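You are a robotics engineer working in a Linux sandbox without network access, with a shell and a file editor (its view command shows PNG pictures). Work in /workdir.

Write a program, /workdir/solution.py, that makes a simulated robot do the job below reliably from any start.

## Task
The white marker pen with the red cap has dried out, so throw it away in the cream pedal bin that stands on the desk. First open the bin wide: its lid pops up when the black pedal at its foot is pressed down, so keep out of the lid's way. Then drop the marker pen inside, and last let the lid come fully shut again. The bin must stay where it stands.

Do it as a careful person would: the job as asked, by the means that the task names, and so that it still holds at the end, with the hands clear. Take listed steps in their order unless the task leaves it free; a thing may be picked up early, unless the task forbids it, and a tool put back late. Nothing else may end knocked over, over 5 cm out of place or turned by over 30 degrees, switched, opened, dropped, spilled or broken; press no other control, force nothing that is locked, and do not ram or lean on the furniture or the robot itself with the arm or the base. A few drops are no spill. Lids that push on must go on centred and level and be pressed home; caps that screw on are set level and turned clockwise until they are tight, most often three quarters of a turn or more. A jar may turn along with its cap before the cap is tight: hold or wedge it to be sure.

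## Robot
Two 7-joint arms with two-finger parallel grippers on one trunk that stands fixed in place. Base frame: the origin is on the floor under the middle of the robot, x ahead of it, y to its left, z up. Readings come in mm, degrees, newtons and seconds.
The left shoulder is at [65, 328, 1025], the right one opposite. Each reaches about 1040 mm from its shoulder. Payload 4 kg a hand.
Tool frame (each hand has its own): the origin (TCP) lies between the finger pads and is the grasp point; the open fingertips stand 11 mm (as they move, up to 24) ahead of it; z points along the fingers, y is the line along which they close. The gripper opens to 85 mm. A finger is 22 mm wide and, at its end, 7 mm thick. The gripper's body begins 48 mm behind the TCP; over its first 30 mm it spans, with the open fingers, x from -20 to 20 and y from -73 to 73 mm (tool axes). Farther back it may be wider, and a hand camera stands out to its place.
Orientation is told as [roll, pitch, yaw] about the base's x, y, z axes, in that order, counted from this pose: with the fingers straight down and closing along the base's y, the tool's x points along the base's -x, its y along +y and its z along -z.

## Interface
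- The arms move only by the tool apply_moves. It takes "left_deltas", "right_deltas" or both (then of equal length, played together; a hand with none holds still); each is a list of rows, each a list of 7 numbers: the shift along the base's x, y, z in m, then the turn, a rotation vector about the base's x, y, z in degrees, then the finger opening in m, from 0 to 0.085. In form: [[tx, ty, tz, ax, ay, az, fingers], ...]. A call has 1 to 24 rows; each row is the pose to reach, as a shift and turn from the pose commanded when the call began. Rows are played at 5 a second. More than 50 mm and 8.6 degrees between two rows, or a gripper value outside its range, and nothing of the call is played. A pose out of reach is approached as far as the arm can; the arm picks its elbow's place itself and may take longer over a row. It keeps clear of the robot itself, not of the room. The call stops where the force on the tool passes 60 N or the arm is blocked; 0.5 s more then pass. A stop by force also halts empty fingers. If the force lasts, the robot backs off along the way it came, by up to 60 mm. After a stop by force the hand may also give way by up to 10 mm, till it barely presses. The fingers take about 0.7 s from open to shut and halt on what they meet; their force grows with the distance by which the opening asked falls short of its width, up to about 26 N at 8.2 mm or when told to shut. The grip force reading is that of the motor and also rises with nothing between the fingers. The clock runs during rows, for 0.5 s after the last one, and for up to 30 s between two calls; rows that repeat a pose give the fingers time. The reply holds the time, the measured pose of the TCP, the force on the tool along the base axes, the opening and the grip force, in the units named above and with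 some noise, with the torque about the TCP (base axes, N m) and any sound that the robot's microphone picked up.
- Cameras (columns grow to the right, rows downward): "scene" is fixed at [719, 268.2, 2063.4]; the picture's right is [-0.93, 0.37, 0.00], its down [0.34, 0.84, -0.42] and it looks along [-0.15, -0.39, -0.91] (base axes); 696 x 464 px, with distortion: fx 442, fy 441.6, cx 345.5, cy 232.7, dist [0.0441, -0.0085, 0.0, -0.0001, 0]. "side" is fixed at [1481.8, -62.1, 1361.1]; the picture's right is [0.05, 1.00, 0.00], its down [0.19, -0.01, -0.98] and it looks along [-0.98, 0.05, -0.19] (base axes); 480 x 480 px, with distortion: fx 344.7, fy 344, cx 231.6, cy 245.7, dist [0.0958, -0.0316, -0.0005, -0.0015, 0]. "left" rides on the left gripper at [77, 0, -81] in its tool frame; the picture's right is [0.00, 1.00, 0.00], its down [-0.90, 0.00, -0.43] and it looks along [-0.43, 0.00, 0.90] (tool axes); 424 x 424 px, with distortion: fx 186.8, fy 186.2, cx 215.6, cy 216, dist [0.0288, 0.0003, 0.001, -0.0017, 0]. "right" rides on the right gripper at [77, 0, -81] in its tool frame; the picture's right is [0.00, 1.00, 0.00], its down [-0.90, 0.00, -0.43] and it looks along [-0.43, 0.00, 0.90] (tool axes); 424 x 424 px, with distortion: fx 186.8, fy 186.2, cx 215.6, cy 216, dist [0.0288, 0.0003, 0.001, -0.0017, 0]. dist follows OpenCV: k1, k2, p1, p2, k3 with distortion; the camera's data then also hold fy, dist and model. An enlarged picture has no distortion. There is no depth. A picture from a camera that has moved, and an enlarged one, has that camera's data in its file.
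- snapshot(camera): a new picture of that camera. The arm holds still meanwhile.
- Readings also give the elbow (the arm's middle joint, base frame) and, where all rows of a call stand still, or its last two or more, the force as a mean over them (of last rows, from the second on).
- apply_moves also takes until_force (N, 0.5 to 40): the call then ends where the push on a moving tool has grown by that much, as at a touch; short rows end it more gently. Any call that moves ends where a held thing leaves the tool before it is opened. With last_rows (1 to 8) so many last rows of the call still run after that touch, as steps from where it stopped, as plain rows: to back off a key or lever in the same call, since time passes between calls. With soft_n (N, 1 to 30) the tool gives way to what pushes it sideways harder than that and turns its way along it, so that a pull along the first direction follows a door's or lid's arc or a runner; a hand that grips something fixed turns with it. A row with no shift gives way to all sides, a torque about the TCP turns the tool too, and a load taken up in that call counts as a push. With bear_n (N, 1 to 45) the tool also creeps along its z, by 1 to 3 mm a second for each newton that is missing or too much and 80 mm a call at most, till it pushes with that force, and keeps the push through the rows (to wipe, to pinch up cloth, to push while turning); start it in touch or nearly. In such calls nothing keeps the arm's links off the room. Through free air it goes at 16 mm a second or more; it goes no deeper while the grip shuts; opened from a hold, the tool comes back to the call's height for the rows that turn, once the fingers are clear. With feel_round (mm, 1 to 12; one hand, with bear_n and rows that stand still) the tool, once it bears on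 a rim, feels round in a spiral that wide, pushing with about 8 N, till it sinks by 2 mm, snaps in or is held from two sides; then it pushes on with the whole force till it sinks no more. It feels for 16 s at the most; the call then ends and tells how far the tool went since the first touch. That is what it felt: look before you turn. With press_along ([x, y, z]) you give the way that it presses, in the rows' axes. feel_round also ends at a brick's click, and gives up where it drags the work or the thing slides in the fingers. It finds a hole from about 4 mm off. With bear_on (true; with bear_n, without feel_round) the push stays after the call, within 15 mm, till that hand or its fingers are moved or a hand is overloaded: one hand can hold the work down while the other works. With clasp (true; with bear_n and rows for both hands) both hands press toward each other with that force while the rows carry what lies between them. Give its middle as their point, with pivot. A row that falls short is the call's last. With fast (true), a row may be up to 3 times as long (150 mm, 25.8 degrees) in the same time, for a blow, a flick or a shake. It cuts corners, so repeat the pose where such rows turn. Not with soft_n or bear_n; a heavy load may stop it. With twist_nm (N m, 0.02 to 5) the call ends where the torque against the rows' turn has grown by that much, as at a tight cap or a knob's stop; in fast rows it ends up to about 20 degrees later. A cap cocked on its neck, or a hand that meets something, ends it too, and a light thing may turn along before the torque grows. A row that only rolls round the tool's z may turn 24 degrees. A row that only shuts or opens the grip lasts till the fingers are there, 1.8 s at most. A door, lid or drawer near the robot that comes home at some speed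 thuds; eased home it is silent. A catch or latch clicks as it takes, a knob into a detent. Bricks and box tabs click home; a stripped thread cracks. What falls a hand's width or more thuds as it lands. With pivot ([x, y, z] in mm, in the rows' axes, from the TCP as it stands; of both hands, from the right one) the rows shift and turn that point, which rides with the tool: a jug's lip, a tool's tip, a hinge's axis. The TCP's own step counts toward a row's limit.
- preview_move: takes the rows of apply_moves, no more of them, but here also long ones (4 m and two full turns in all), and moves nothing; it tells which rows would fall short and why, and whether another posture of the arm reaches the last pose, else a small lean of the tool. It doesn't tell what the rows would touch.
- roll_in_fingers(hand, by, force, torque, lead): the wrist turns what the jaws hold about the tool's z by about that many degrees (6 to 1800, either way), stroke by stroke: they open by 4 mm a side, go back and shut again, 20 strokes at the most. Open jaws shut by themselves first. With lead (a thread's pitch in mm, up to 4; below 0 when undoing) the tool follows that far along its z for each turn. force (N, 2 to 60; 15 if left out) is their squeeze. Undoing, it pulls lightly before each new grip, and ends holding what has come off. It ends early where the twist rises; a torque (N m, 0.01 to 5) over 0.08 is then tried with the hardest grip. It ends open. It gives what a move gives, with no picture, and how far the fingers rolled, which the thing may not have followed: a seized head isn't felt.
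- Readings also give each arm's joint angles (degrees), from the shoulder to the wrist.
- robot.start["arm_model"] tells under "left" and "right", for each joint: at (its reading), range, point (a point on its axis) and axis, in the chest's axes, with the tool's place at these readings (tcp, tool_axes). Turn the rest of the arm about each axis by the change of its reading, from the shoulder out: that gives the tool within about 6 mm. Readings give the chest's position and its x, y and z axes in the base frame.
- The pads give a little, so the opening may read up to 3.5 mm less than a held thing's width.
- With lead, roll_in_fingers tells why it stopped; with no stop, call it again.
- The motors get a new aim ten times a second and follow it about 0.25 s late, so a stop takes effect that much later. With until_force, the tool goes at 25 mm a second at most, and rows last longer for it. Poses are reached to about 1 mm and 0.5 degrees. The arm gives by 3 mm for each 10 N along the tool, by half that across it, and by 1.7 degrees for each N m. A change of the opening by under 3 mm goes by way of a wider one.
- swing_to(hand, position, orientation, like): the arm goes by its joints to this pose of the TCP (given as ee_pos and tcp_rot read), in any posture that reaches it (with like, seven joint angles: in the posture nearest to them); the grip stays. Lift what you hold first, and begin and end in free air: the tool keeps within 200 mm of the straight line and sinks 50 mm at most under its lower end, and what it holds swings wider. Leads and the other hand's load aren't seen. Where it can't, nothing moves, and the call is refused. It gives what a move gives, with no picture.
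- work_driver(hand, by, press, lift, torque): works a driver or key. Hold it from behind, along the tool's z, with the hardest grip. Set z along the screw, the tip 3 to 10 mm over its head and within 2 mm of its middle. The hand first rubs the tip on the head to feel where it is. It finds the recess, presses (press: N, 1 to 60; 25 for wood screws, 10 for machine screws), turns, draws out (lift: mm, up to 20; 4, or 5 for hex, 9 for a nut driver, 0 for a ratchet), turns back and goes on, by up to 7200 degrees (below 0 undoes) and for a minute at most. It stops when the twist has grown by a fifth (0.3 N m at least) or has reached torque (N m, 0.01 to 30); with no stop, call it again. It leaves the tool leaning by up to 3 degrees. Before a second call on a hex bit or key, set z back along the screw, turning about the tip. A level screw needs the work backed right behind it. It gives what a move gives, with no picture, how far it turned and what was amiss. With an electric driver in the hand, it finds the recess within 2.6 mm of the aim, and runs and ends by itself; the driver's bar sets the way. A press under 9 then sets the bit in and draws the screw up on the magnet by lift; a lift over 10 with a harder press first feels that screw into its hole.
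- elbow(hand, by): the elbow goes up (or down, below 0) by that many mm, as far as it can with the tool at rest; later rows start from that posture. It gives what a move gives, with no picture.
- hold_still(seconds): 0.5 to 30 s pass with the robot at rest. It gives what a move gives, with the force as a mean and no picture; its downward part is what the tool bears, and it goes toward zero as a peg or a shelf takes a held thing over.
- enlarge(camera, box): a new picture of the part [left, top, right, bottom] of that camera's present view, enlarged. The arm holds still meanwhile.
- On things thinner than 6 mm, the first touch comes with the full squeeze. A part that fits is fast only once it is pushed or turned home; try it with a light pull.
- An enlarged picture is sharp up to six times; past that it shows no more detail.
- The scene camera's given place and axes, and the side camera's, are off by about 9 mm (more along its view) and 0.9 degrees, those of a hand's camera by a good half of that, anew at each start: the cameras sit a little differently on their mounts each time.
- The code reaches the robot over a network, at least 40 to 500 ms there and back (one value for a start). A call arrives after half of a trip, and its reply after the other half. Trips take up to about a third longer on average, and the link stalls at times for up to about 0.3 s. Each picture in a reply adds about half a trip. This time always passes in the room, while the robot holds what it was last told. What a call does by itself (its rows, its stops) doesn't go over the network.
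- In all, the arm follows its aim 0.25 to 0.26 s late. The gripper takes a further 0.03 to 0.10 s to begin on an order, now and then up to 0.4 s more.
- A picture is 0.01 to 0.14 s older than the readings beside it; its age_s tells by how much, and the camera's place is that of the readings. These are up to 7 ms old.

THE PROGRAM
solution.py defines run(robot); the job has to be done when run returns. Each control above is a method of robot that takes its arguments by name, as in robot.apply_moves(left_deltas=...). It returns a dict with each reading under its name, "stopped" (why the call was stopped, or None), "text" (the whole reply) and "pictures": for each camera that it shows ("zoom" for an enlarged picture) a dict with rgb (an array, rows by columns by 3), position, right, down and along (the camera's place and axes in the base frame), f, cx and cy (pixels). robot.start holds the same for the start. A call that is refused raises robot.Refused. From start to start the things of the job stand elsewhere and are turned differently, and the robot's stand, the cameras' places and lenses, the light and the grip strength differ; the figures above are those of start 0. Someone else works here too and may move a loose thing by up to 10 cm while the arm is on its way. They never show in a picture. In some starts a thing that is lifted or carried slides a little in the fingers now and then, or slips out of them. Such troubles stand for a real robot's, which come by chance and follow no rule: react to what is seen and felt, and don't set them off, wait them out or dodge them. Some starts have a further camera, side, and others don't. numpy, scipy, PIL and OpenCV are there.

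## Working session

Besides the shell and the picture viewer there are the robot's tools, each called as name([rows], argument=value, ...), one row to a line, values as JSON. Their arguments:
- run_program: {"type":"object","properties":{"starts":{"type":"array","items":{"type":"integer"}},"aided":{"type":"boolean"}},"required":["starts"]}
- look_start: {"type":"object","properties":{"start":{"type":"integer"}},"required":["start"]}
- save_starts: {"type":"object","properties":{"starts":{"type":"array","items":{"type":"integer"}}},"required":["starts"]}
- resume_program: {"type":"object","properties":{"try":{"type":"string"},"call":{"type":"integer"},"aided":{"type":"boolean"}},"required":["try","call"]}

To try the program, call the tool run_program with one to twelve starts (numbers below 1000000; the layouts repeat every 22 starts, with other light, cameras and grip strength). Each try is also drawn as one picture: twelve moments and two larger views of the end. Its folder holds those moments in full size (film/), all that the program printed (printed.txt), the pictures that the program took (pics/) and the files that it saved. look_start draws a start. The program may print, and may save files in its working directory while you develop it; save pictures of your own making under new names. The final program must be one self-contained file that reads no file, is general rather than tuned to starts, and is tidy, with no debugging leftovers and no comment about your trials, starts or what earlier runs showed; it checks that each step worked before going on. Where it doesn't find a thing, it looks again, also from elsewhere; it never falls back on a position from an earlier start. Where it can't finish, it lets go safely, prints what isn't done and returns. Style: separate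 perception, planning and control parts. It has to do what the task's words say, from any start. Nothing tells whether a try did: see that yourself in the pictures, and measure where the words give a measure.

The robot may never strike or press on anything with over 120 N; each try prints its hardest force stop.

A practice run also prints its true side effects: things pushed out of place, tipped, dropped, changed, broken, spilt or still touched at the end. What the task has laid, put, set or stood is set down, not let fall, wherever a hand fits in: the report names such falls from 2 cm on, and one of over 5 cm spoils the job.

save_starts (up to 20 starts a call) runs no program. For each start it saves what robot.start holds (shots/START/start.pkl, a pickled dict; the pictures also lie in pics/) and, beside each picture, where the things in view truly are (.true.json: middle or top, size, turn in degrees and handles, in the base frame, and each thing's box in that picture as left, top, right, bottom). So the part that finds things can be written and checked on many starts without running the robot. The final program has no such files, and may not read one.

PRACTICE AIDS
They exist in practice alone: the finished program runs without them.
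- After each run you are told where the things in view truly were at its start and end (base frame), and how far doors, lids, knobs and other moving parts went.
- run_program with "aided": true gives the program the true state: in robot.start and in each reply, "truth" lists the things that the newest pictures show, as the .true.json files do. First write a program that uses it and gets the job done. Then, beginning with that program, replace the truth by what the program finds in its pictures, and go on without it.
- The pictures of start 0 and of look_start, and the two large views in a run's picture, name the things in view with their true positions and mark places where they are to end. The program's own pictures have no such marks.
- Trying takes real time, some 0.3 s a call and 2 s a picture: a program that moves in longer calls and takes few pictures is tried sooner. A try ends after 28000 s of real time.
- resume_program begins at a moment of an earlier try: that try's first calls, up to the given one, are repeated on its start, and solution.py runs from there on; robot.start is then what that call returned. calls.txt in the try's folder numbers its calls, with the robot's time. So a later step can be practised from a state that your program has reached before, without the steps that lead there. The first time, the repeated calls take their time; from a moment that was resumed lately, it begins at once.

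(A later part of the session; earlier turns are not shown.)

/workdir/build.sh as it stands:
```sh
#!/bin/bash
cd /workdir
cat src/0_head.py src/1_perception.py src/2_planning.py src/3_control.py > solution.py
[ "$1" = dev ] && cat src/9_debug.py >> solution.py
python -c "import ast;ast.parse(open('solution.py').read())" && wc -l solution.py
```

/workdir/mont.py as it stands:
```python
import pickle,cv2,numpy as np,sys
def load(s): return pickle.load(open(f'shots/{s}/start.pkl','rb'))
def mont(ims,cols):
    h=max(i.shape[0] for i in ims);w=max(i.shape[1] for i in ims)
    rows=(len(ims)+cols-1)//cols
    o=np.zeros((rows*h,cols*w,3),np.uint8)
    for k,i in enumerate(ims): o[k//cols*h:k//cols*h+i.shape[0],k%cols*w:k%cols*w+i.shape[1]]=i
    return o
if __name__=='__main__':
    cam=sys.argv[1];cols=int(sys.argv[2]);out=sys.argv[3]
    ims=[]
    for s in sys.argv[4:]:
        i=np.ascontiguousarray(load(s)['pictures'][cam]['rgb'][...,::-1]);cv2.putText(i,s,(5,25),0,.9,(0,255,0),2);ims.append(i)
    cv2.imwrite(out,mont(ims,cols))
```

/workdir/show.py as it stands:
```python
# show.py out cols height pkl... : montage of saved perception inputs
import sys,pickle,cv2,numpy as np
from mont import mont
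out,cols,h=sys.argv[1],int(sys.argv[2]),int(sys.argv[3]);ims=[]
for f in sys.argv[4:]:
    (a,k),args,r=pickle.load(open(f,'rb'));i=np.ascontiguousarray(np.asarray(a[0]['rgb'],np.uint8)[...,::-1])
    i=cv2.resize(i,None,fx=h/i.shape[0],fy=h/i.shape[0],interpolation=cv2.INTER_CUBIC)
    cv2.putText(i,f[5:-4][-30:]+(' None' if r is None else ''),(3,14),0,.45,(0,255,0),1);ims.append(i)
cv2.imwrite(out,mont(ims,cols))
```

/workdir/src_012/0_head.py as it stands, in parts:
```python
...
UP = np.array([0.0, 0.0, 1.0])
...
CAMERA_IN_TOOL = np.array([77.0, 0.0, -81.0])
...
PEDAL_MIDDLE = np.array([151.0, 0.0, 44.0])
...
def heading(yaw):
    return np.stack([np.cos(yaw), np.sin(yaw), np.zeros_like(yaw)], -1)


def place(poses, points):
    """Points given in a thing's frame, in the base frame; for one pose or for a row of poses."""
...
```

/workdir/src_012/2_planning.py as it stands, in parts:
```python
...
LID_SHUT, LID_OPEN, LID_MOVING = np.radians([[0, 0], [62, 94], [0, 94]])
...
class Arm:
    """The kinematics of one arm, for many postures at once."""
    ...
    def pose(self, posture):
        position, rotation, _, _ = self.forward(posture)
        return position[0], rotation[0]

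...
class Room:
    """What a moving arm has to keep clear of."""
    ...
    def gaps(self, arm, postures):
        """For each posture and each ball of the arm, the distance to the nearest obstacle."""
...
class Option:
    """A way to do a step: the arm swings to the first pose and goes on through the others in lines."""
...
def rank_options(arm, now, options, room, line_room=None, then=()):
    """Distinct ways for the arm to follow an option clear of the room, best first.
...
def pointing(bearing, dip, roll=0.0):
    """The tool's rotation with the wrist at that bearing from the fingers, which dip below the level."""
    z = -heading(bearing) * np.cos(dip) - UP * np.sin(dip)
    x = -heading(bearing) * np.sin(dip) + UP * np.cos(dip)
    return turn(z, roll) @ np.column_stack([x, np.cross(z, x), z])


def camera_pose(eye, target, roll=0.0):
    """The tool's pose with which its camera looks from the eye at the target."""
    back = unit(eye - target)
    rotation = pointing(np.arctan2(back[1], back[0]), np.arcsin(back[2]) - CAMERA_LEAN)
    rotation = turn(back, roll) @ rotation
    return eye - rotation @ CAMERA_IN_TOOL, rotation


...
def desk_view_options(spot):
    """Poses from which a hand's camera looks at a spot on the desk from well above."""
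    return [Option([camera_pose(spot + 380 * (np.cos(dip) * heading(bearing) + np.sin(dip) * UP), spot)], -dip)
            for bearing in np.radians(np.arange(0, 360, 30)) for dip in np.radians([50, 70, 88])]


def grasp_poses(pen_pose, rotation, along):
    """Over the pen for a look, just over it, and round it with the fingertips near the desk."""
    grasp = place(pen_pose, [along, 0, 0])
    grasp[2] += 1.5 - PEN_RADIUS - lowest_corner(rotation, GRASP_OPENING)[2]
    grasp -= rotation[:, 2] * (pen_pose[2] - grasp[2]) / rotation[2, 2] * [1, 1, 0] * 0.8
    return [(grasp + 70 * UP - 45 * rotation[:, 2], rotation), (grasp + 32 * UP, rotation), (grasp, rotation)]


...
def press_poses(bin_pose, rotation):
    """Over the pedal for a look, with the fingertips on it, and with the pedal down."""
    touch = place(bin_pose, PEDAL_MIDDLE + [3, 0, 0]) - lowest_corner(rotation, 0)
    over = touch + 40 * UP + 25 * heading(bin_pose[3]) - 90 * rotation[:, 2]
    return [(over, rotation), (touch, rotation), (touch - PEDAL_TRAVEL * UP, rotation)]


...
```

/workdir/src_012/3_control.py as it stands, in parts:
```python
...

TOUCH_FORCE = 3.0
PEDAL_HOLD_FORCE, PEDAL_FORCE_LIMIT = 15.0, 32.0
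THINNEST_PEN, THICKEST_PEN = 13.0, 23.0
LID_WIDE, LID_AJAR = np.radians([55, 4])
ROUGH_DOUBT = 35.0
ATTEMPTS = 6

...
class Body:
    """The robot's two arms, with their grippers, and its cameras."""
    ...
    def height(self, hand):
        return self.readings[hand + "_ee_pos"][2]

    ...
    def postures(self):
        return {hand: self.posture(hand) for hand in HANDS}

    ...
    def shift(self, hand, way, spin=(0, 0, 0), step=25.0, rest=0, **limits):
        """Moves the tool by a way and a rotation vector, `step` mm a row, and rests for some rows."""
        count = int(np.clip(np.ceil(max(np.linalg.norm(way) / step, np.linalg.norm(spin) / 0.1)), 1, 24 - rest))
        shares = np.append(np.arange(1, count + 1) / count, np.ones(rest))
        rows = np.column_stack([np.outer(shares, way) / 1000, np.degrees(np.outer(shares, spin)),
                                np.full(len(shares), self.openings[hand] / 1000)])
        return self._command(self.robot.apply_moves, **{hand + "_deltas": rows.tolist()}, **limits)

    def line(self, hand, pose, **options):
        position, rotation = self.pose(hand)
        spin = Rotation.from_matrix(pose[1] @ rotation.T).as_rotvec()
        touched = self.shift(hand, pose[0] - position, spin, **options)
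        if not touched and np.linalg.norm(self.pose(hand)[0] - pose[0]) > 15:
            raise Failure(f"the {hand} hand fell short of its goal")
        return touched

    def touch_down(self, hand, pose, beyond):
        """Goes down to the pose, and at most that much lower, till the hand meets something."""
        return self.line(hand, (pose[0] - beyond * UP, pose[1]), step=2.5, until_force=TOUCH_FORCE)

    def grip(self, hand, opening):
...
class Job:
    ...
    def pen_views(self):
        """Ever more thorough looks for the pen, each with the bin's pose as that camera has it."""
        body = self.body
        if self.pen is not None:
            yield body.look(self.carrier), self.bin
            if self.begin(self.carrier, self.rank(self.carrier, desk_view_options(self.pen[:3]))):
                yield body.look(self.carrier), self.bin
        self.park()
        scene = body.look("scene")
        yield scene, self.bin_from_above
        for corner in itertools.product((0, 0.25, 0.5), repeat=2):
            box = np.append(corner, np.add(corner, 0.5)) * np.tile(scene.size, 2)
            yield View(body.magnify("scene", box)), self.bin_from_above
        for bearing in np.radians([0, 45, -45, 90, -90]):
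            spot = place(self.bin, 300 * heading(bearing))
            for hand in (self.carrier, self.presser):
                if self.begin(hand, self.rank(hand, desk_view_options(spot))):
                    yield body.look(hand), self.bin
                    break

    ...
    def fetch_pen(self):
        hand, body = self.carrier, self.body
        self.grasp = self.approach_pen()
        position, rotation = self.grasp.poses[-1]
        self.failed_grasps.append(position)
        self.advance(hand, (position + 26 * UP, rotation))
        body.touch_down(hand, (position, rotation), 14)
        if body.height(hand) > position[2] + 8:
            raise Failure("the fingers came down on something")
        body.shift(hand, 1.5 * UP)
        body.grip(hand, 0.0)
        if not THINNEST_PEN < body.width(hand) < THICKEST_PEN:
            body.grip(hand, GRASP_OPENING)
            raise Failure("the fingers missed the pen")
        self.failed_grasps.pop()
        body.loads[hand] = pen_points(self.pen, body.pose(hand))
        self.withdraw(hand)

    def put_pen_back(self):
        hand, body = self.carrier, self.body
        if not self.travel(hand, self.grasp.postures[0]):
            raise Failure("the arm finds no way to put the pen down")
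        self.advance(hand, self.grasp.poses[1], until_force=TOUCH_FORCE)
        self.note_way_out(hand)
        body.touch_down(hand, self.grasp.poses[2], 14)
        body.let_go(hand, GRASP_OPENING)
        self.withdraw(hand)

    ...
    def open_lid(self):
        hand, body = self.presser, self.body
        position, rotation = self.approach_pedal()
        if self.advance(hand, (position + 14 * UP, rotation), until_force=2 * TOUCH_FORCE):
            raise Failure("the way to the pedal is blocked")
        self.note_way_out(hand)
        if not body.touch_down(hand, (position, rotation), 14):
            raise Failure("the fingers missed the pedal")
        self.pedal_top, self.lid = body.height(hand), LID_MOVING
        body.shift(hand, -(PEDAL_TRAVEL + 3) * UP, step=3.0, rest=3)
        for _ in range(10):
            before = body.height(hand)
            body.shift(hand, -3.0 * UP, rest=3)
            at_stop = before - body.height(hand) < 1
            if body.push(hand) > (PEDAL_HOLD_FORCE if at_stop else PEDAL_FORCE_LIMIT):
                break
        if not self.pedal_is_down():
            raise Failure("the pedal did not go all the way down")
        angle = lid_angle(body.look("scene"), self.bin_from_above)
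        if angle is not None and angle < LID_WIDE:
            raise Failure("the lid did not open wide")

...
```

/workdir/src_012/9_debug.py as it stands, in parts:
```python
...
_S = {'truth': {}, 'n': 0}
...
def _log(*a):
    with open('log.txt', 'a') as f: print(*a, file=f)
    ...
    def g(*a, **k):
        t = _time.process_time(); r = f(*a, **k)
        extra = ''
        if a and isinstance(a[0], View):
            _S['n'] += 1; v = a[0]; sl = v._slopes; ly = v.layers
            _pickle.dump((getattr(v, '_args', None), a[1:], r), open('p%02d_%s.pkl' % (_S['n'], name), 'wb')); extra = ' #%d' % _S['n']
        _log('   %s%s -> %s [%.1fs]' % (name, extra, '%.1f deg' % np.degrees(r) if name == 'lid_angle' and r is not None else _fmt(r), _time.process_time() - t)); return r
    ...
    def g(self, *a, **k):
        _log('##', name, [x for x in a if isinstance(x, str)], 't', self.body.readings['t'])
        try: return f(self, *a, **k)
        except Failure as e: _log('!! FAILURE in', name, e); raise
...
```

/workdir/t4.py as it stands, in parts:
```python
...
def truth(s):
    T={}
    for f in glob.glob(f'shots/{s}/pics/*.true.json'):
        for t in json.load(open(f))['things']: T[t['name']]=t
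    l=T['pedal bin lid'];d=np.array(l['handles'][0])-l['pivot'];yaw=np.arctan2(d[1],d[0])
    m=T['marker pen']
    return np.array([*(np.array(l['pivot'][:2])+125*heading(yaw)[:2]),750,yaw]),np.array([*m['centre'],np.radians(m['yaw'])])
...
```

```bash
cd /workdir && python - <<'EOF'
s=open('src/2_planning.py').read()
s=s.replace("""    return [(grasp + 70 * UP - 45 * rotation[:, 2], rotation), (grasp + 32 * UP, rotation), (grasp, rotation)]
""","""    look = grasp + 70 * UP - rotation @ [30, 0, 45]
    return [(look, rotation), (grasp + 32 * UP, rotation), (grasp, rotation)]
""")
s=s.replace("""    \"\"\"Poses from which a hand's camera looks at a spot on the desk from well above.\"\"\"
    return [Option([camera_pose(spot + 380 * (np.cos(dip) * heading(bearing) + np.sin(dip) * UP), spot)], -dip)
            for bearing in np.radians(np.arange(0, 360, 30)) for dip in np.radians([50, 70, 88])]
""","""    \"\"\"Poses from which a hand's camera sees a spot on the desk from well above, clear of the fingers.\"\"\"
    options = []
    for bearing, dip in itertools.product(np.radians(np.arange(0, 360, 30)), np.radians([45, 58, 72])):
        eye = spot + 380 * (np.cos(dip) * heading(bearing) + np.sin(dip) * UP)
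        options.append(Option([camera_pose(eye, spot + 100 * heading(bearing))], -dip))
    return options
""")
open('src/2_planning.py','w').write(s)
s=open('src/3_control.py').read()
s=s.replace("ATTEMPTS = 6","ATTEMPTS = 8")
s=s.replace("TOUCH_FORCE = 3.0\n","TOUCH_FORCE = 3.0\nHEIGHT_DOUBT = 22.0\n")
s=s.replace("""    def touch_down(self, hand, pose, beyond):
        \"\"\"Goes down to the pose, and at most that much lower, till the hand meets something.\"\"\"
        return self.line(hand, (pose[0] - beyond * UP, pose[1]), step=2.5, until_force=TOUCH_FORCE)
""","""    def touch_down(self, hand, pose):
        \"\"\"Goes down to the pose, or a little lower, till the hand meets something; tells whether it did.\"\"\"
        return self.line(hand, (pose[0] - HEIGHT_DOUBT * UP, pose[1]), step=2.5, until_force=TOUCH_FORCE)
""")
s=s.replace("body.touch_down(hand, (position, rotation), 14)","body.touch_down(hand, (position, rotation))").replace("self.grasp.poses[2], 14)","self.grasp.poses[2])")
s=s.replace("position[2] + 8:","position[2] + 11:").replace("(position + 14 * UP, rotation), until","(position + HEIGHT_DOUBT * UP, rotation), until")
s=s.replace("""        for bearing in np.radians([0, 45, -45, 90, -90]):
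            spot = place(self.bin, 300 * heading(bearing))
""","""        for ahead, aside in ((300, 0), (600, 0), (400, 250), (400, -250), (0, 250), (0, -250), (-300, 0)):
            spot = place(self.bin, [ahead, aside, 0])
""")
open('src/3_control.py','w').write(s)
EOF
cat > t15.py <<'EOF'
exec(open('src/0_head.py').read()+open('src/1_perception.py').read()+open('src/2_planning.py').read())
np.set_printoptions(suppress=True,precision=2)
P=np.array([650,200,759,0.])
def ys(pose,pts):
    eye=pose[0]+pose[1]@CAMERA_IN_TOOL;d=(pts-eye)@pose[1];return (d@[-.9,0,-.43])/(d@[-.43,0,.9])
E=place(P,[[-67,0,0],[67,0,0]])
for lean in(-15,0,15,30,45):
    R=pointing(0.,np.pi/2-np.radians(lean));print(lean,[ys(p,E) for al in (0,-35,40) for p in grasp_poses(P,R,al)[:1]],ys(grasp_poses(P,R,0)[1],E),grasp_poses(P,R,0)[0][0]-P[:3])
for o in desk_view_options(P[:3])[:3]: print(ys(o.poses[0],E),o.poses[0][0]-P[:3],o.poses[0][1][:,2])
EOF
python t15.py; cat fake.py | head -80
```

```text
-15 [array([-0.73, -0.06]), array([-0.5 ,  0.04]), array([-1.1 , -0.21])] [-0.44  0.29] [ 13.46   0.   139.28]
0 [array([-0.6 ,  0.05]), array([-0.39,  0.17]), array([-0.88, -0.11])] [-0.39  0.42] [ 30.   0. 131.]
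15 [array([-0.47,  0.15]), array([-0.3 ,  0.29]), array([-0.68, -0.02])] [-0.31  0.52] [ 44.49   0.   123.75]
30 [array([-0.35,  0.25]), array([-0.2 ,  0.41]), array([-0.52,  0.06])] [-0.23  0.64] [ 56.96   0.   112.32]
45 [array([-0.24,  0.34]), array([-0.11,  0.54]), array([-0.38,  0.14])] [-0.14  0.75] [66.55  0.   97.5 ]
[-0.35 -0.08] [241.53   0.   160.3 ] [-0.84  0.   -0.54]
[-0.41 -0.09] [202.52   0.   210.51] [-0.68  0.   -0.73]
[-0.45 -0.09] [146.9   0.  253.6] [-0.47  0.   -0.88]
"""Offline stand-in for the robot: ideal perception, my own kinematics. For checking the planner only."""
import os
os.environ['OMP_NUM_THREADS']='1';os.environ['OPENBLAS_NUM_THREADS']='1'
import json,glob,time,pickle,sys
exec(''.join(open('src/'+f).read() for f in('0_head.py','1_perception.py','2_planning.py','3_control.py')))
np.set_printoptions(suppress=True,precision=0,linewidth=200)
def truth(s):
    T={}
    for f in glob.glob(f'shots/{s}/pics/*.true.json'):
        for t in json.load(open(f))['things']: T[t['name']]=t
    l=T['pedal bin lid'];d=np.array(l['handles'][0])-l['pivot'];yaw=np.arctan2(d[1],d[0]);m=T['marker pen']
    return np.array([*(np.array(l['pivot'][:2])+125*heading(yaw)[:2]),750,yaw]),np.array([*m['centre'],np.radians(m['yaw'])])
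W={}
class FakeRobot:
    class Refused(Exception):pass
    def __init__(s,start): s.start=start
class FakeBody(Body):
    def __init__(s,robot):
        super().__init__(robot);s.q={h:s.arms[h].home.copy() for h in HANDS};s.log=[];s.t=0;s.w=dict.fromkeys(HANDS,85.);s.depth=0;s.top=None
    def pose(s,h): return s.arms[h].pose(s.q[h])
    def height(s,h): return s.pose(h)[0][2]
    def posture(s,h): return s.q[h].copy()
    def width(s,h): return s.w[h]
    def push(s,h): return 2*s.depth
    def look(s,c):
        class V: size=np.array([696,464]);cam=c
        return V
    def calibrate_cameras(s): s.openings=dict.fromkeys(HANDS,0.)
    def rec(s,h,q,dt):
        s.q[h]=q;s.t+=dt;s.log.append((s.t,h,{k:v.copy() for k,v in s.q.items()},dict(s.openings),dict(s.loads),W['job'].lid))
    def grip(s,h,o):
        s.openings[h]=o;s.t+=1.5;s.w[h]=17 if o==0 and np.linalg.norm(s.pose(h)[0]-W['P'][:3])<60 and h==W['job'].carrier else o
    def touch_down(s,h,pose,beyond):
        s.line(h,pose)
        if h==W['job'].presser: s.top=s.height(h);s.depth=0
        return True
    def shift(s,h,way,spin=np.zeros(3),step=25.,rest=0,**k):
        p,R=s.pose(h);n=int(max(1,np.ceil(np.linalg.norm(way)/20)));T=.2*np.ceil(np.linalg.norm(way)/step)+.8
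        if h==W['job'].presser and s.top is not None and np.hypot(*way[:2])<1e-6:
            z=p[2]-s.depth+way[2];s.depth=max(0,s.top-29-z);way=np.array([0,0,max(z,s.top-29)-p[2]])
        for i in range(1,n+1):
            q,ok=s.arms[h].solve((p+way*i/n)[None],(Rotation.from_rotvec(spin*i/n).as_matrix()@R)[None],s.q[h][None],12)
            s.rec(h,q[0],T/n)
        return False
    def swing(s,h,path):
        for a,b in zip([s.q[h]]+path,path):
            m=np.degrees(np.abs(b-a).max());n=int(np.ceil(m/5))+1
            for q in np.linspace(a,b,n+1)[1:]: s.rec(h,q,(m/20+.8*np.ceil(m/40))/n)
find_bin=lambda v:W['B']+W['E']
find_pen=lambda v,l:W['P']+(W['E'] if v.cam=='scene' else 0)
measure_bin=lambda v,g:(W['B'].copy(),True)
measure_pedal=lambda v,g:W['B'].copy()
measure_pen=lambda v,g:W['P'].copy()
lid_angle=lambda v,p:1.19 if W['job'].pedal_top is not None else 0.
mouth_is_open=lambda v,p:True
pen_in_bin=lambda v,p:True
def trial(s,B=None,P=None,E=(0,0,0,0),quiet=False):
    st=pickle.load(open(f'shots/{s}/start.pkl','rb'));b,p=truth(s)
    W.update(B=b if B is None else B,P=p if P is None else P,E=np.array(E,float));B,P=W['B'],W['P']
    body=FakeBody(FakeRobot(st));job=W['job']=Job(body);t0=time.process_time();msg='ok'
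    body.calibrate_cameras()
    try: job.throw_pen_away();job.shut_lid();job.clear_away()
    except Failure as e: msg='FAIL '+str(e)
    cpu=time.process_time()-t0
    held=[(t,relative(B,body.arms[job.carrier].pose(q[job.carrier])[0]),h) for t,h,q,o,l,lid in body.log if l]
    out=dict(msg=msg,body=body,job=job,held=held)
    if not body.log: print(s,msg);return out
    allb=np.concatenate([body.arms[h].balls(q[h],o[h])[0][0] for t,h,q,o,l,lid in body.log])
    gap=min(Room(B,o[h],l.get(h),None if lid is LID_SHUT else LID_OPEN,avoid_pedal=False)._to_bin(relative(B,c))[0].__sub__(r).min() for t,h,q,o,l,lid in body.log for c,r in [body.arms[h].balls(q[h],o[h],l.get(h))])
    home=max(np.degrees(np.abs(body.q[h]-body.arms[h].home)).max() for h in HANDS)
    line='%s %s carrier %s t %.0f cpu %.0f bin gap %.0f home %.0f | box %s %s'%(s,msg,job.carrier[0],body.t,cpu,gap,home,allb.min(0),allb.max(0))
    if held:
        H=np.array([x[1] for x in held]);T=np.array([x[0] for x in held]);mv=np.array([x[2]==job.carrier for x in held]);dt=np.diff(T,prepend=T[0]).clip(0,.5)
        hi=H[:,2]>170
        line+=' | pen y0 %.0f held %.0fs moving %.0fs high %.1fs y(hi) %.0f..%.0f xmax %.0f wait %s'%(H[0,1],T[-1]-T[0],dt[mv].sum(),dt[mv&(H[:,2]>230)&(np.hypot(H[:,0],H[:,1])>90)].sum(),H[hi,1].min() if hi.any() else 0,H[hi,1].max() if hi.any() else 0,H[:,0].max(),H[~mv][0] if (~mv).any() else '')
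    if not quiet: print(line,flush=True)
    out['line']=line
    return out
if __name__=='__main__':
    for s in map(int,sys.argv[1:]): trial(s)
```

```bash
cd /workdir && python - <<'EOF'
s=open('src/3_control.py').read()
s=s.replace("((300, 0), (600, 0), (400, 250), (400, -250), (0, 250), (0, -250), (-300, 0))","((300, 0), (600, 0), (200, 220), (200, -220))")
open('src/3_control.py','w').write(s)
s=open('fake.py').read()
s=s.replace("def touch_down(s,h,pose,beyond)","def touch_down(s,h,pose)")
open('fake.py','w').write(s)
EOF
nproc; seq 0 21 | xargs -P $(nproc) -n 1 python fake.py | sort -n | cut -c1-230; cat runs/012_start10/calls.txt | tail -5; python -c "
import pickle;s=pickle.load(open('shots/3/start.pkl','rb'));print(s.keys())"
```

```text
2
0 ok carrier l t 120 cpu 22 bin gap 8 home 0 | box [  50. -574.  764.] [ 787.  571. 1493.] | pen y0 -56 held 37s moving 11s high 6.1s y(hi) -74..0 xmax 290 wait [290.   0. 450.]
1 ok carrier l t 116 cpu 20 bin gap 8 home 0 | box [  40. -382.  764.] [ 737.  591. 1514.] | pen y0 -54 held 29s moving 10s high 3.7s y(hi) -27..0 xmax 460 wait [460.   0. 190.]
2 ok carrier l t 126 cpu 21 bin gap 8 home 0 | box [  41. -377.  762.] [ 749.  578. 1534.] | pen y0 -17 held 37s moving 12s high 3.7s y(hi) -15..0 xmax 390 wait [390.  -0. 190.]
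3 ok carrier l t 117 cpu 22 bin gap 8 home 0 | box [  56. -574.  762.] [ 718.  571. 1482.] | pen y0 99 held 38s moving 11s high 6.0s y(hi) -0..71 xmax 376 wait [290.   0. 450.]
4 ok carrier l t 127 cpu 21 bin gap 12 home 0 | box [  38. -574.  762.] [ 668.  540. 1483.] | pen y0 38 held 36s moving 10s high 4.8s y(hi) -0..29 xmax 340 wait [290.  -0. 450.]
5 ok carrier l t 117 cpu 21 bin gap 8 home 0 | box [  56. -574.  762.] [ 718.  571. 1480.] | pen y0 65 held 36s moving 9s high 4.3s y(hi) -0..64 xmax 408 wait [290.   0. 450.]
6 ok carrier l t 95 cpu 19 bin gap 12 home 0 | box [  14. -377.  764.] [ 669.  562. 1460.] | pen y0 8 held 25s moving 10s high 4.9s y(hi) -7..15 xmax 405 wait [290.   0. 450.]
7 ok carrier l t 114 cpu 20 bin gap 8 home 0 | box [  56. -574.  764.] [ 724.  609. 1545.] | pen y0 110 held 37s moving 11s high 5.0s y(hi) -0..98 xmax 454 wait [454.  98. 183.]
8 ok carrier l t 121 cpu 21 bin gap 8 home 0 | box [  50. -574.  762.] [ 731.  571. 1493.] | pen y0 20 held 42s moving 15s high 8.6s y(hi) -3..26 xmax 328 wait [290.   0. 450.]
9 ok carrier l t 115 cpu 23 bin gap 8 home 0 | box [  56. -574.  764.] [ 718.  571. 1481.] | pen y0 64 held 36s moving 9s high 4.5s y(hi) -0..62 xmax 318 wait [290.   0. 450.]
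10 ok carrier l t 109 cpu 18 bin gap 12 home 0 | box [ -40. -377.  763.] [ 785.  498. 1525.] | pen y0 -126 held 27s moving 11s high 5.5s y(hi) -120..0 xmax 352 wait [ 352. -120.  193.]
11 ok carrier l t 117 cpu 21 bin gap 8 home 0 | box [  41. -377.  764.] [ 723.  577. 1505.] | pen y0 87 held 31s moving 13s high 7.6s y(hi) -0..60 xmax 342 wait [290.  -0. 450.]
12 ok carrier l t 124 cpu 20 bin gap 8 home 0 | box [  47. -377.  764.] [ 762.  573. 1533.] | pen y0 -49 held 36s moving 13s high 3.7s y(hi) -15..0 xmax 403 wait [390.   0. 190.]
13 ok carrier l t 125 cpu 21 bin gap 12 home 0 | box [  42. -574.  764.] [ 668.  541. 1483.] | pen y0 22 held 37s moving 11s high 5.6s y(hi) -2..37 xmax 300 wait [290.  -0. 450.]
14 ok carrier l t 122 cpu 21 bin gap 12 home 0 | box [  46. -574.  762.] [ 715.  552. 1555.] | pen y0 -29 held 38s moving 11s high 5.0s y(hi) -43..0 xmax 471 wait [471. -43. 190.]
15 ok carrier l t 113 cpu 22 bin gap 8 home 0 | box [  40. -382.  764.] [ 668.  609. 1462.] | pen y0 42 held 30s moving 12s high 6.2s y(hi) -8..19 xmax 322 wait [290.   0. 450.]
16 ok carrier l t 107 cpu 22 bin gap 8 home 0 | box [  41. -377.  764.] [ 764.  591. 1481.] | pen y0 -46 held 27s moving 10s high 5.0s y(hi) -29..0 xmax 348 wait [290.  -0. 450.]
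17 ok carrier r t 107 cpu 26 bin gap 12 home 0 | box [ -50. -707.  764.] [ 686.  540. 1561.] | pen y0 71 held 34s moving 14s high 8.7s y(hi) -2..76 xmax 390 wait [290.  -0. 450.]
18 ok carrier l t 130 cpu 23 bin gap 8 home 0 | box [  56. -574.  764.] [ 690.  656. 1483.] | pen y0 -39 held 38s moving 11s high 5.8s y(hi) -38..0 xmax 290 wait [290.  -0. 450.]
19 ok carrier l t 117 cpu 24 bin gap 8 home 0 | box [  55. -574.  762.] [ 728.  571. 1486.] | pen y0 32 held 37s moving 11s high 5.5s y(hi) -3..36 xmax 416 wait [290.  -0. 450.]
20 ok carrier l t 118 cpu 23 bin gap 8 home 0 | box [  40. -382.  764.] [ 673.  601. 1483.] | pen y0 82 held 32s moving 13s high 7.3s y(hi) -0..57 xmax 344 wait [290.  -0. 450.]
21 ok carrier l t 138 cpu 25 bin gap 12 home 0 | box [  41. -574.  766.] [ 748.  540. 1513.] | pen y0 -75 held 37s moving 10s high 5.0s y(hi) -71..0 xmax 290 wait [290.   0. 450.]
338 780.5 s swing_to
339 783.4 s swing_to
340 786.4 s swing_to
341 789.1 s swing_to
342 792.0 s swing_to
dict_keys(['stopped', 'text', 't', 'left_ee_pos', 'left_tcp_rot', 'left_contact_force', 'left_wrist_torque', 'left_width', 'left_gripper_force', 'left_joint angles', 'left_elbow', 'right_ee_pos', 'right_tcp_rot', 'right_contact_force', 'right_wrist_torque', 'right_width', 'right_gripper_force', 'right_joint angles', 'right_elbow', 'chest position', 'chest axes', 'pictures', 'arm_model'])
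```

```bash
cd /workdir && cat >> src/9_debug.py <<'EOF'
_FAKE_SLIP = False
if _FAKE_SLIP:
    _swing = Body.swing
    def _slipping(self, hand, path):
        _swing(self, hand, path)
        if hand in self.loads and not _S.get('slipped'):
            rng = _S.setdefault('rng', np.random.default_rng(int(abs(self.robot.start['pictures']['scene']['position'][0]) * 10)))
            if self.height(hand) > 1050 or rng.random() < 0.3:
                _S['slipped'] = True; _log('## FAKE_SLIP at', self.pose(hand)[0], 't', self.readings['t'])
                way = rng.normal(0, 0.012, 3)
                self.robot.apply_moves(**{hand + '_deltas': [[*(way * k), 0, 0, 0, 0.035] for k in (1, 2, 2)]})
                self.shift(hand, np.zeros(3), rest=4)
    Body.swing = _slipping
EOF
./build.sh dev
```

```text
1300 solution.py
```

run_program(starts=[10,13,9,18,19,20], aided=true)

```text
start 10: the program ran to its end; ended at 160 s after 66 calls; force stops 0; side effects: none; picture: runs/013_start10/film.png
truly, at the start (base frame, mm): pedal bin lid middle [655.0, -159.0, 1113.0], turned to -0.0 degrees (shut 0.0, open 94.0); marker pen middle [763.0, 168.0, 759.0], turned 85.0 degrees; pedal bin middle [655.0, -160.0, 922.0], turned -176.0 degrees
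truly, at the end (base frame, mm): pedal bin lid middle [655.0, -159.0, 1113.0], turned to -0.0 degrees (shut 0.0, open 94.0); marker pen middle [668.0, -204.0, 783.0], turned 95.0 degrees; pedal bin middle [655.0, -160.0, 922.0], turned -176.0 degrees
truly, parts that move: pedal bin lid turns from 0 (shut) to 94 (open) degrees: -0 at the start, -0 to 68.2 on the way, -0 at the end; pedal turns from 0 (shut) to 6 (open) degrees: -0 at the start, -0 to 6.5 on the way, -0 at the end; space key slides from 0 (shut) to 3 (open) mm: -0 at the start, -0 to -0 on the way, -0 at the end; alt key slides from 0 (shut) to 3 (open) mm: -0 at the start, -0 to -0 on the way, -0 at the end; fn key slides from 0 (shut) to 3 (open) mm: -0 at the start, -0 to -0 on the way, -0 at the end; v key slides from 0 (shut) to 3 (open) mm: -0 at the start, -0 to -0 on the way, -0 at the end; c key slides from 0 (shut) to 3 (open) mm: -0 at the start, -0 to -0 on the way, -0 at the end; b key slides from 0 (shut) to 3 (open) mm: -0 at the start, -0 to -0 on the way, -0 at the end
Done: the pen is in the bin and the lid is shut.

start 13: the program ran to its end; ended at 286 s after 103 calls; force stops 0; side effects: none; picture: runs/013_start13/film.png
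truly, at the start (base frame, mm): pedal bin lid middle [630.0, -99.0, 1113.0], turned to -0.0 degrees (shut 0.0, open 94.0); marker pen middle [612.0, 187.0, 759.0], turned 163.0 degrees; insulating tape middle [610.0, 400.0, 759.0], turned 90.0 degrees
truly, at the end (base frame, mm): pedal bin lid middle [630.0, -99.0, 1113.0], turned to -0.0 degrees (shut 0.0, open 94.0); marker pen middle [648.0, -98.0, 782.0], turned 130.0 degrees; insulating tape middle [610.0, 400.0, 759.0], turned 90.0 degrees
truly, parts that move: pedal bin lid turns from 0 (shut) to 94 (open) degrees: -0 at the start, -0 to 68.2 on the way, -0 at the end; pedal turns from 0 (shut) to 6 (open) degrees: -0 at the start, -0 to 6.5 on the way, -0 at the end; space key slides from 0 (shut) to 3 (open) mm: -0 at the start, -0 to -0 on the way, -0 at the end; alt key slides from 0 (shut) to 3 (open) mm: -0 at the start, -0 to -0 on the way, -0 at the end; second alt key slides from 0 (shut) to 3 (open) mm: -0 at the start, -0 to -0 on the way, -0 at the end; fn key slides from 0 (shut) to 3 (open) mm: -0 at the start, -0 to -0 on the way, -0 at the end; second fn key slides from 0 (shut) to 3 (open) mm: -0 at the start, -0 to -0 on the way, -0 at the end; b key slides from 0 (shut) to 3 (open) mm: -0 at the start, -0 to -0 on the way, -0 at the end
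Setback: the pen slipped out of the fingers.
Done: the pen is in the bin and the lid is shut.

start 9: the program ran to its end; ended at 176 s after 70 calls; force stops 0; side effects: none; picture: runs/013_start9/film.png
truly, at the start (base frame, mm): pedal bin lid middle [680.0, -99.0, 1113.0], turned to -0.0 degrees (shut 0.0, open 94.0); marker pen middle [618.0, 180.0, 759.0], turned 121.0 degrees
truly, at the end (base frame, mm): pedal bin lid middle [680.0, -99.0, 1113.0], turned to -0.0 degrees (shut 0.0, open 94.0); marker pen middle [692.0, -93.0, 783.0], turned 138.0 degrees
truly, parts that move: pedal bin lid turns from 0 (shut) to 94 (open) degrees: -0 at the start, -0 to 68.2 on the way, -0 at the end; pedal turns from 0 (shut) to 6 (open) degrees: -0 at the start, -0 to 6.5 on the way, -0 at the end; alt key slides from 0 (shut) to 3 (open) mm: -0 at the start, -0 to -0 on the way, -0 at the end; fn key slides from 0 (shut) to 3 (open) mm: -0 at the start, -0 to -0 on the way, -0 at the end; ctrl key slides from 0 (shut) to 3 (open) mm: -0 at the start, -0 to -0 on the way, -0 at the end; space key slides from 0 (shut) to 3 (open) mm: -0 at the start, -0 to -0 on the way, -0 at the end; x key slides from 0 (shut) to 3 (open) mm: -0 at the start, -0 to -0 on the way, -0 at the end; z key slides from 0 (shut) to 3 (open) mm: -0 at the start, -0 to -0 on the way, -0 at the end
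Done: the pen is in the bin and the lid is shut.

start 18: the program ran to its end; ended at 65 s after 20 calls; force stops 0; side effects: none; picture: runs/013_start18/film.png
truly, at the start (base frame, mm): pedal bin lid middle [650.0, 40.0, 1113.0], turned to -0.0 degrees (shut 0.0, open 94.0); marker pen middle [655.0, 287.0, 759.0], turned 109.0 degrees
truly, at the end (base frame, mm): pedal bin lid middle [650.0, 40.0, 1113.0], turned to -0.0 degrees (shut 0.0, open 94.0); marker pen middle [655.0, 287.0, 759.0], turned 109.0 degrees
truly, parts that move: pedal bin lid turns from 0 (shut) to 94 (open) degrees: -0 at the start, -0 to -0 on the way, -0 at the end
Setback: the pen and the pedal are not both in reach.
Setback: the pen and the pedal are not both in reach.
Setback: the pen and the pedal are not both in reach.
Setback: the pen and the pedal are not both in reach.
Setback: the pen and the pedal are not both in reach.
Setback: the pen and the pedal are not both in reach.
Setback: the pen and the pedal are not both in reach.
Setback: the pen and the pedal are not both in reach.
Not done: the pen is not seen to be in the bin.

start 19: the program ran to its end; ended at 175 s after 69 calls; force stops 0; side effects: none; picture: runs/013_start19/film.png
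truly, at the start (base frame, mm): pedal bin lid middle [680.0, -99.0, 1113.0], turned to -0.0 degrees (shut 0.0, open 94.0); marker pen middle [648.0, 316.0, 759.0], turned -175.0 degrees
truly, at the end (base frame, mm): pedal bin lid middle [680.0, -99.0, 1113.0], turned to -0.0 degrees (shut 0.0, open 94.0); marker pen middle [705.0, -98.0, 783.0], turned 135.0 degrees
truly, parts that move: pedal bin lid turns from 0 (shut) to 94 (open) degrees: -0 at the start, -0 to 68.2 on the way, -0 at the end; pedal turns from 0 (shut) to 6 (open) degrees: -0 at the start, -0 to 6.5 on the way, -0 at the end; fn key slides from 0 (shut) to 3 (open) mm: -0 at the start, -0 to -0 on the way, -0 at the end; ctrl key slides from 0 (shut) to 3 (open) mm: -0 at the start, -0 to -0 on the way, -0 at the end; alt key slides from 0 (shut) to 3 (open) mm: -0 at the start, -0 to -0 on the way, -0 at the end; space key slides from 0 (shut) to 3 (open) mm: -0 at the start, -0 to -0 on the way, -0 at the end; shift key slides from 0 (shut) to 3 (open) mm: -0 at the start, -0 to -0 on the way, -0 at the end; z key slides from 0 (shut) to 3 (open) mm: -0 at the start, -0 to -0 on the way, -0 at the end
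Done: the pen is in the bin and the lid is shut.

start 20: the program ran to its end; ended at 172 s after 73 calls; force stops 0; side effects: none; picture: runs/013_start20/film.png
truly, at the start (base frame, mm): pedal bin lid middle [630.0, -49.0, 1113.0], turned to -0.0 degrees (shut 0.0, open 94.0); marker pen middle [551.0, 286.0, 759.0], turned 36.0 degrees
truly, at the end (base frame, mm): pedal bin lid middle [630.0, -49.0, 1113.0], turned to -0.0 degrees (shut 0.0, open 94.0); marker pen middle [648.0, -89.0, 784.0], turned 118.0 degrees
truly, parts that move: pedal bin lid turns from 0 (shut) to 94 (open) degrees: -0 at the start, -0 to 68.2 on the way, -0 at the end; pedal turns from 0 (shut) to 6 (open) degrees: -0 at the start, -0 to 6.5 on the way, -0 at the end; space key slides from 0 (shut) to 3 (open) mm: -0 at the start, -0 to -0 on the way, -0 at the end; alt key slides from 0 (shut) to 3 (open) mm: -0 at the start, -0 to -0 on the way, -0 at the end; fn key slides from 0 (shut) to 3 (open) mm: -0 at the start, -0 to -0 on the way, -0 at the end; second alt key slides from 0 (shut) to 3 (open) mm: -0 at the start, -0 to -0 on the way, -0 at the end; ctrl key slides from 0 (shut) to 3 (open) mm: -0 at the start, -0 to -0 on the way, -0 at the end; v key slides from 0 (shut) to 3 (open) mm: -0 at the start, -0 to -0 on the way, -0 at the end
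Done: the pen is in the bin and the lid is shut.
```

```bash
cd /workdir && python ev.py runs/013_* | cut -c1-300; head -34 runs/013_start18/log.txt | cut -c1-200; python - <<'EOF'
exec(open('t4.py').read().split("if __name__")[0])
B,P=truth(18);print(B,np.degrees(B[3]),P)
EOF
python show.py v/a.png 1 700 runs/013_start18/p01*
```

```text
013_start9 69.0° T T thud@release_lid 1.0° | Done: the pe
013_start10 71.0° T T thud@release_lid 1.0° | Done: the pe
013_start13 !fetch_pen the pen slipped out of the fingers 68.0° T T 0.0° | Done: the pe
013_start18 rank_options=[] plan_press_and_drop=None rank_options=[] choose_roles=None !share_out the pen and the pedal are not both in reach rank_options=[] plan_press_and_drop=None rank_options=[] choose_roles=None !share_out the pen and the pedal are not both in reach rank_options=[] plan_press_a
013_start19 69.0° T T 0.0° | Done: the pe
013_start20 69.0° T T 1.0° | Done: the pe
  t 2.1 l line [373.8, 335.3, 1129.0] F [0.4, -0.7, -0.2] w 0.0 q [109, -33, 67, 93, 31, 100, 140]  | other z 1129.3 F 0.5   [('pedal bin lid', -0.0), ('marker pen', ([655.0, 287.0, 759.0], 109.0))]
   camera_offset -> [ 2.2 -0.6  4.2] [1.3s]
  t 6.1 r line [373.5, -335.5, 1129.3] F [0.6, -0.4, 0.1] w 0.0 q [117, -42, 60, 93, 37, 107, 128]  | other z 1129.0 F 0.1   [('pedal bin lid', -0.0), ('marker pen', ([655.0, 287.0, 759.0], 109.0))]
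   camera_offset -> [-1.2 -1.2  2.1] [1.2s]
## throw_pen_away [] t 6.1
## clear_away [] t 6.1
## release_lid [] t 6.1
## park [] t 6.1
## spot_bin [] t 6.1
   find_bin #1 -> [649.  65. 755.  98.] [1.9s]
## locate_pen [] t 6.1
## park [] t 6.1
   find_pen #2 -> [652.2 316.3 764.  108.4] [0.2s]
## share_out [] t 6.1
   rank_options -> 20 opts, opt c0.7 q[138, -58, 115, 77, 40, 67, 53] [1.6s]
   rank_options -> [] [2.3s]
   plan_press_and_drop -> None [2.4s]
   rank_options -> [] [1.2s]
   choose_roles -> None [5.3s]
!! FAILURE in share_out the pen and the pedal are not both in reach
!! FAILURE in throw_pen_away the pen and the pedal are not both in reach
## throw_pen_away [] t 6.1
## clear_away [] t 6.1
## release_lid [] t 6.1
## park [] t 6.1
## spot_bin [] t 6.1
   find_bin #3 -> [649.  65. 755.  98.] [1.2s]
## locate_pen [] t 6.1
## park [] t 6.1
   find_pen #4 -> [652.2 316.3 764.  108.9] [0.2s]
## share_out [] t 6.1
   rank_options -> 20 opts, opt c0.7 q[138, -58, 115, 77, 40, 67, 52] [1.6s]
   rank_options -> [] [2.0s]
   plan_press_and_drop -> None [2.1s]
[650.38896937  38.75318824 750.           1.71215488] 98.09924841017389 [655.         287.         759.           1.90240888]
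```

View /workdir/v/a.png

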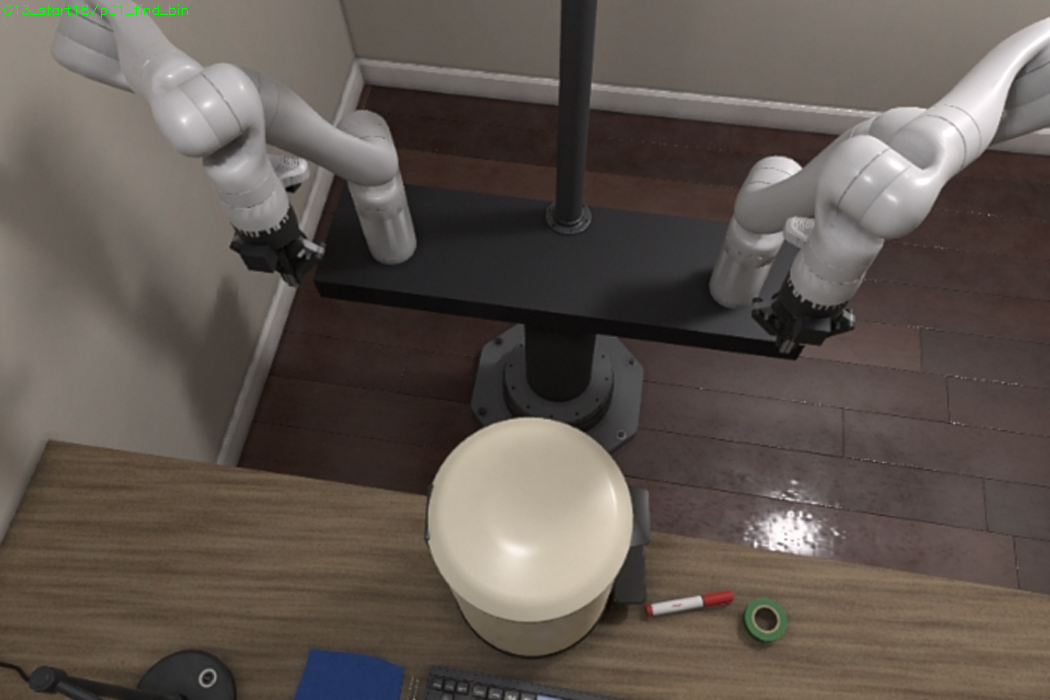

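```bash
cd /workdir && cat > t16.py <<'EOF'
from fake import *
st=pickle.load(open('shots/18/start.pkl','rb'));B,P=truth(18);arm=Arm(st,'right')
def opts(bp,bearings,dips,rolls):
    return [Option(press_poses(bp,pointing(bp[3]+np.radians(b),np.radians(d),np.radians(r))),2*abs(np.radians(d)-.75)+.6*abs(np.radians(r)),(b,d,r)) for b in bearings for d in dips for r in rolls]
for dy in (0,15,30,45,60):
    bp=B+[0,dy,0,0]
    room=Room(bp,0.,lid=LID_MOVING,free_spots=(place(bp,PEDAL_MIDDLE),),avoid_pedal=False)
    for name,O in (('now',opts(bp,range(-90,91,15),(28,36,44,52),(-25,0,25))),('wide',opts(bp,range(45,121,8),(12,20,28,36,44,52),(-50,-25,0,25,50)))):
        r=rank_options(arm,arm.home,O,room)
        print(dy,name,len(r),[(o.choice,round(o.cost,1),room.gaps(arm,o.postures).min(1).round().tolist()) for o in r[:3]])
        if r: g=room.gaps(arm,r[0].postures);print('    ',g.argmin(1)+3,np.degrees(r[0].postures[-1]))
print([ (s,np.round(truth(s)[0][:2]),round(np.degrees(truth(s)[0][3]))) for s in range(22)])
EOF
python t16.py
```

```text
0 now 5 [((60, 44, 0), np.float64(4.5), [67.0, 8.0, 8.0]), ((60, 44, -25), np.float64(4.8), [78.0, 9.0, 9.0]), ((60, 44, -25), np.float64(4.5), [78.0, 9.0, 9.0])]
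     [16 16 16] [  55.   78.  -18.   34.   67.   75. -104.]
0 wide 9 [((61, 44, -50), np.float64(4.3), [82.0, 11.0, 11.0]), ((61, 44, -50), np.float64(4.1), [82.0, 11.0, 11.0]), ((61, 44, -50), np.float64(4.1), [82.0, 11.0, 11.0])]
     [27 21 21] [ 72.  82.  53.  35.  -8.  63. -32.]
15 now 2 [((60, 36, -25), np.float64(5.6), [86.0, 15.0, 8.0]), ((60, 36, -25), np.float64(6.8), [86.0, 15.0, 8.0])]
     [27 27 20] [ 76.  91.  78.  30. -26.  69. -58.]
15 wide 8 [((69, 44, -50), np.float64(4.6), [68.0, 5.0, 5.0]), ((69, 44, -50), np.float64(4.4), [73.0, 5.0, 5.0]), ((69, 44, -50), np.float64(5.1), [50.0, 5.0, 5.0])]
     [ 6 21 21] [ 75.  79.  53.  44.  -8.  52. -25.]
30 now 0 []
30 wide 6 [((69, 44, -50), np.float64(4.7), [73.0, 5.0, 5.0]), ((69, 44, -50), np.float64(4.5), [73.0, 5.0, 5.0]), ((69, 44, -50), np.float64(5.1), [66.0, 5.0, 5.0])]
     [21 21 21] [ 74.  81.  53.  38.  -9.  56. -26.]
45 now 0 []
45 wide 7 [((69, 44, -50), np.float64(4.8), [73.0, 5.0, 5.0]), ((69, 44, -50), np.float64(4.7), [73.0, 5.0, 5.0]), ((69, 44, -50), np.float64(4.7), [73.0, 5.0, 5.0])]
     [21 21 21] [ 72.  83.  54.  31. -10.  61. -26.]
60 now 0 []
60 wide 6 [((69, 36, -50), np.float64(5.5), [82.0, 14.0, 5.0]), ((77, 36, -50), np.float64(5.3), [74.0, 6.0, 5.0]), ((69, 36, -25), np.float64(5.5), [77.0, 8.0, 8.0])]
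     [27 21 22] [ 74.  88.  59.  26.  -6.  63. -34.]
[(0, array([ 680., -100.]), 90), (1, array([630., -50.]), 90), (2, array([680., -50.]), 90), (3, array([ 680., -100.]), 90), (4, array([ 630., -100.]), 90), (5, array([ 680., -100.]), 90), (6, array([ 630., -150.]), 90), (7, array([ 680., -100.]), 90), (8, array([ 680., -100.]), 90), (9, array([ 680., -100.]), 90), (10, array([ 655., -160.]), 94), (11, array([680., -50.]), 90), (12, array([680., -50.]), 90), (13, array([ 630., -100.]), 90), (14, array([ 600., -200.]), 86), (15, array([630., -50.]), 90), (16, array([680., -50.]), 90), (17, array([ 410., -552.]), 45), (18, array([650.,  39.]), 98), (19, array([ 680., -100.]), 90), (20, array([630., -50.]), 90), (21, array([ 630., -100.]), 90)]
```

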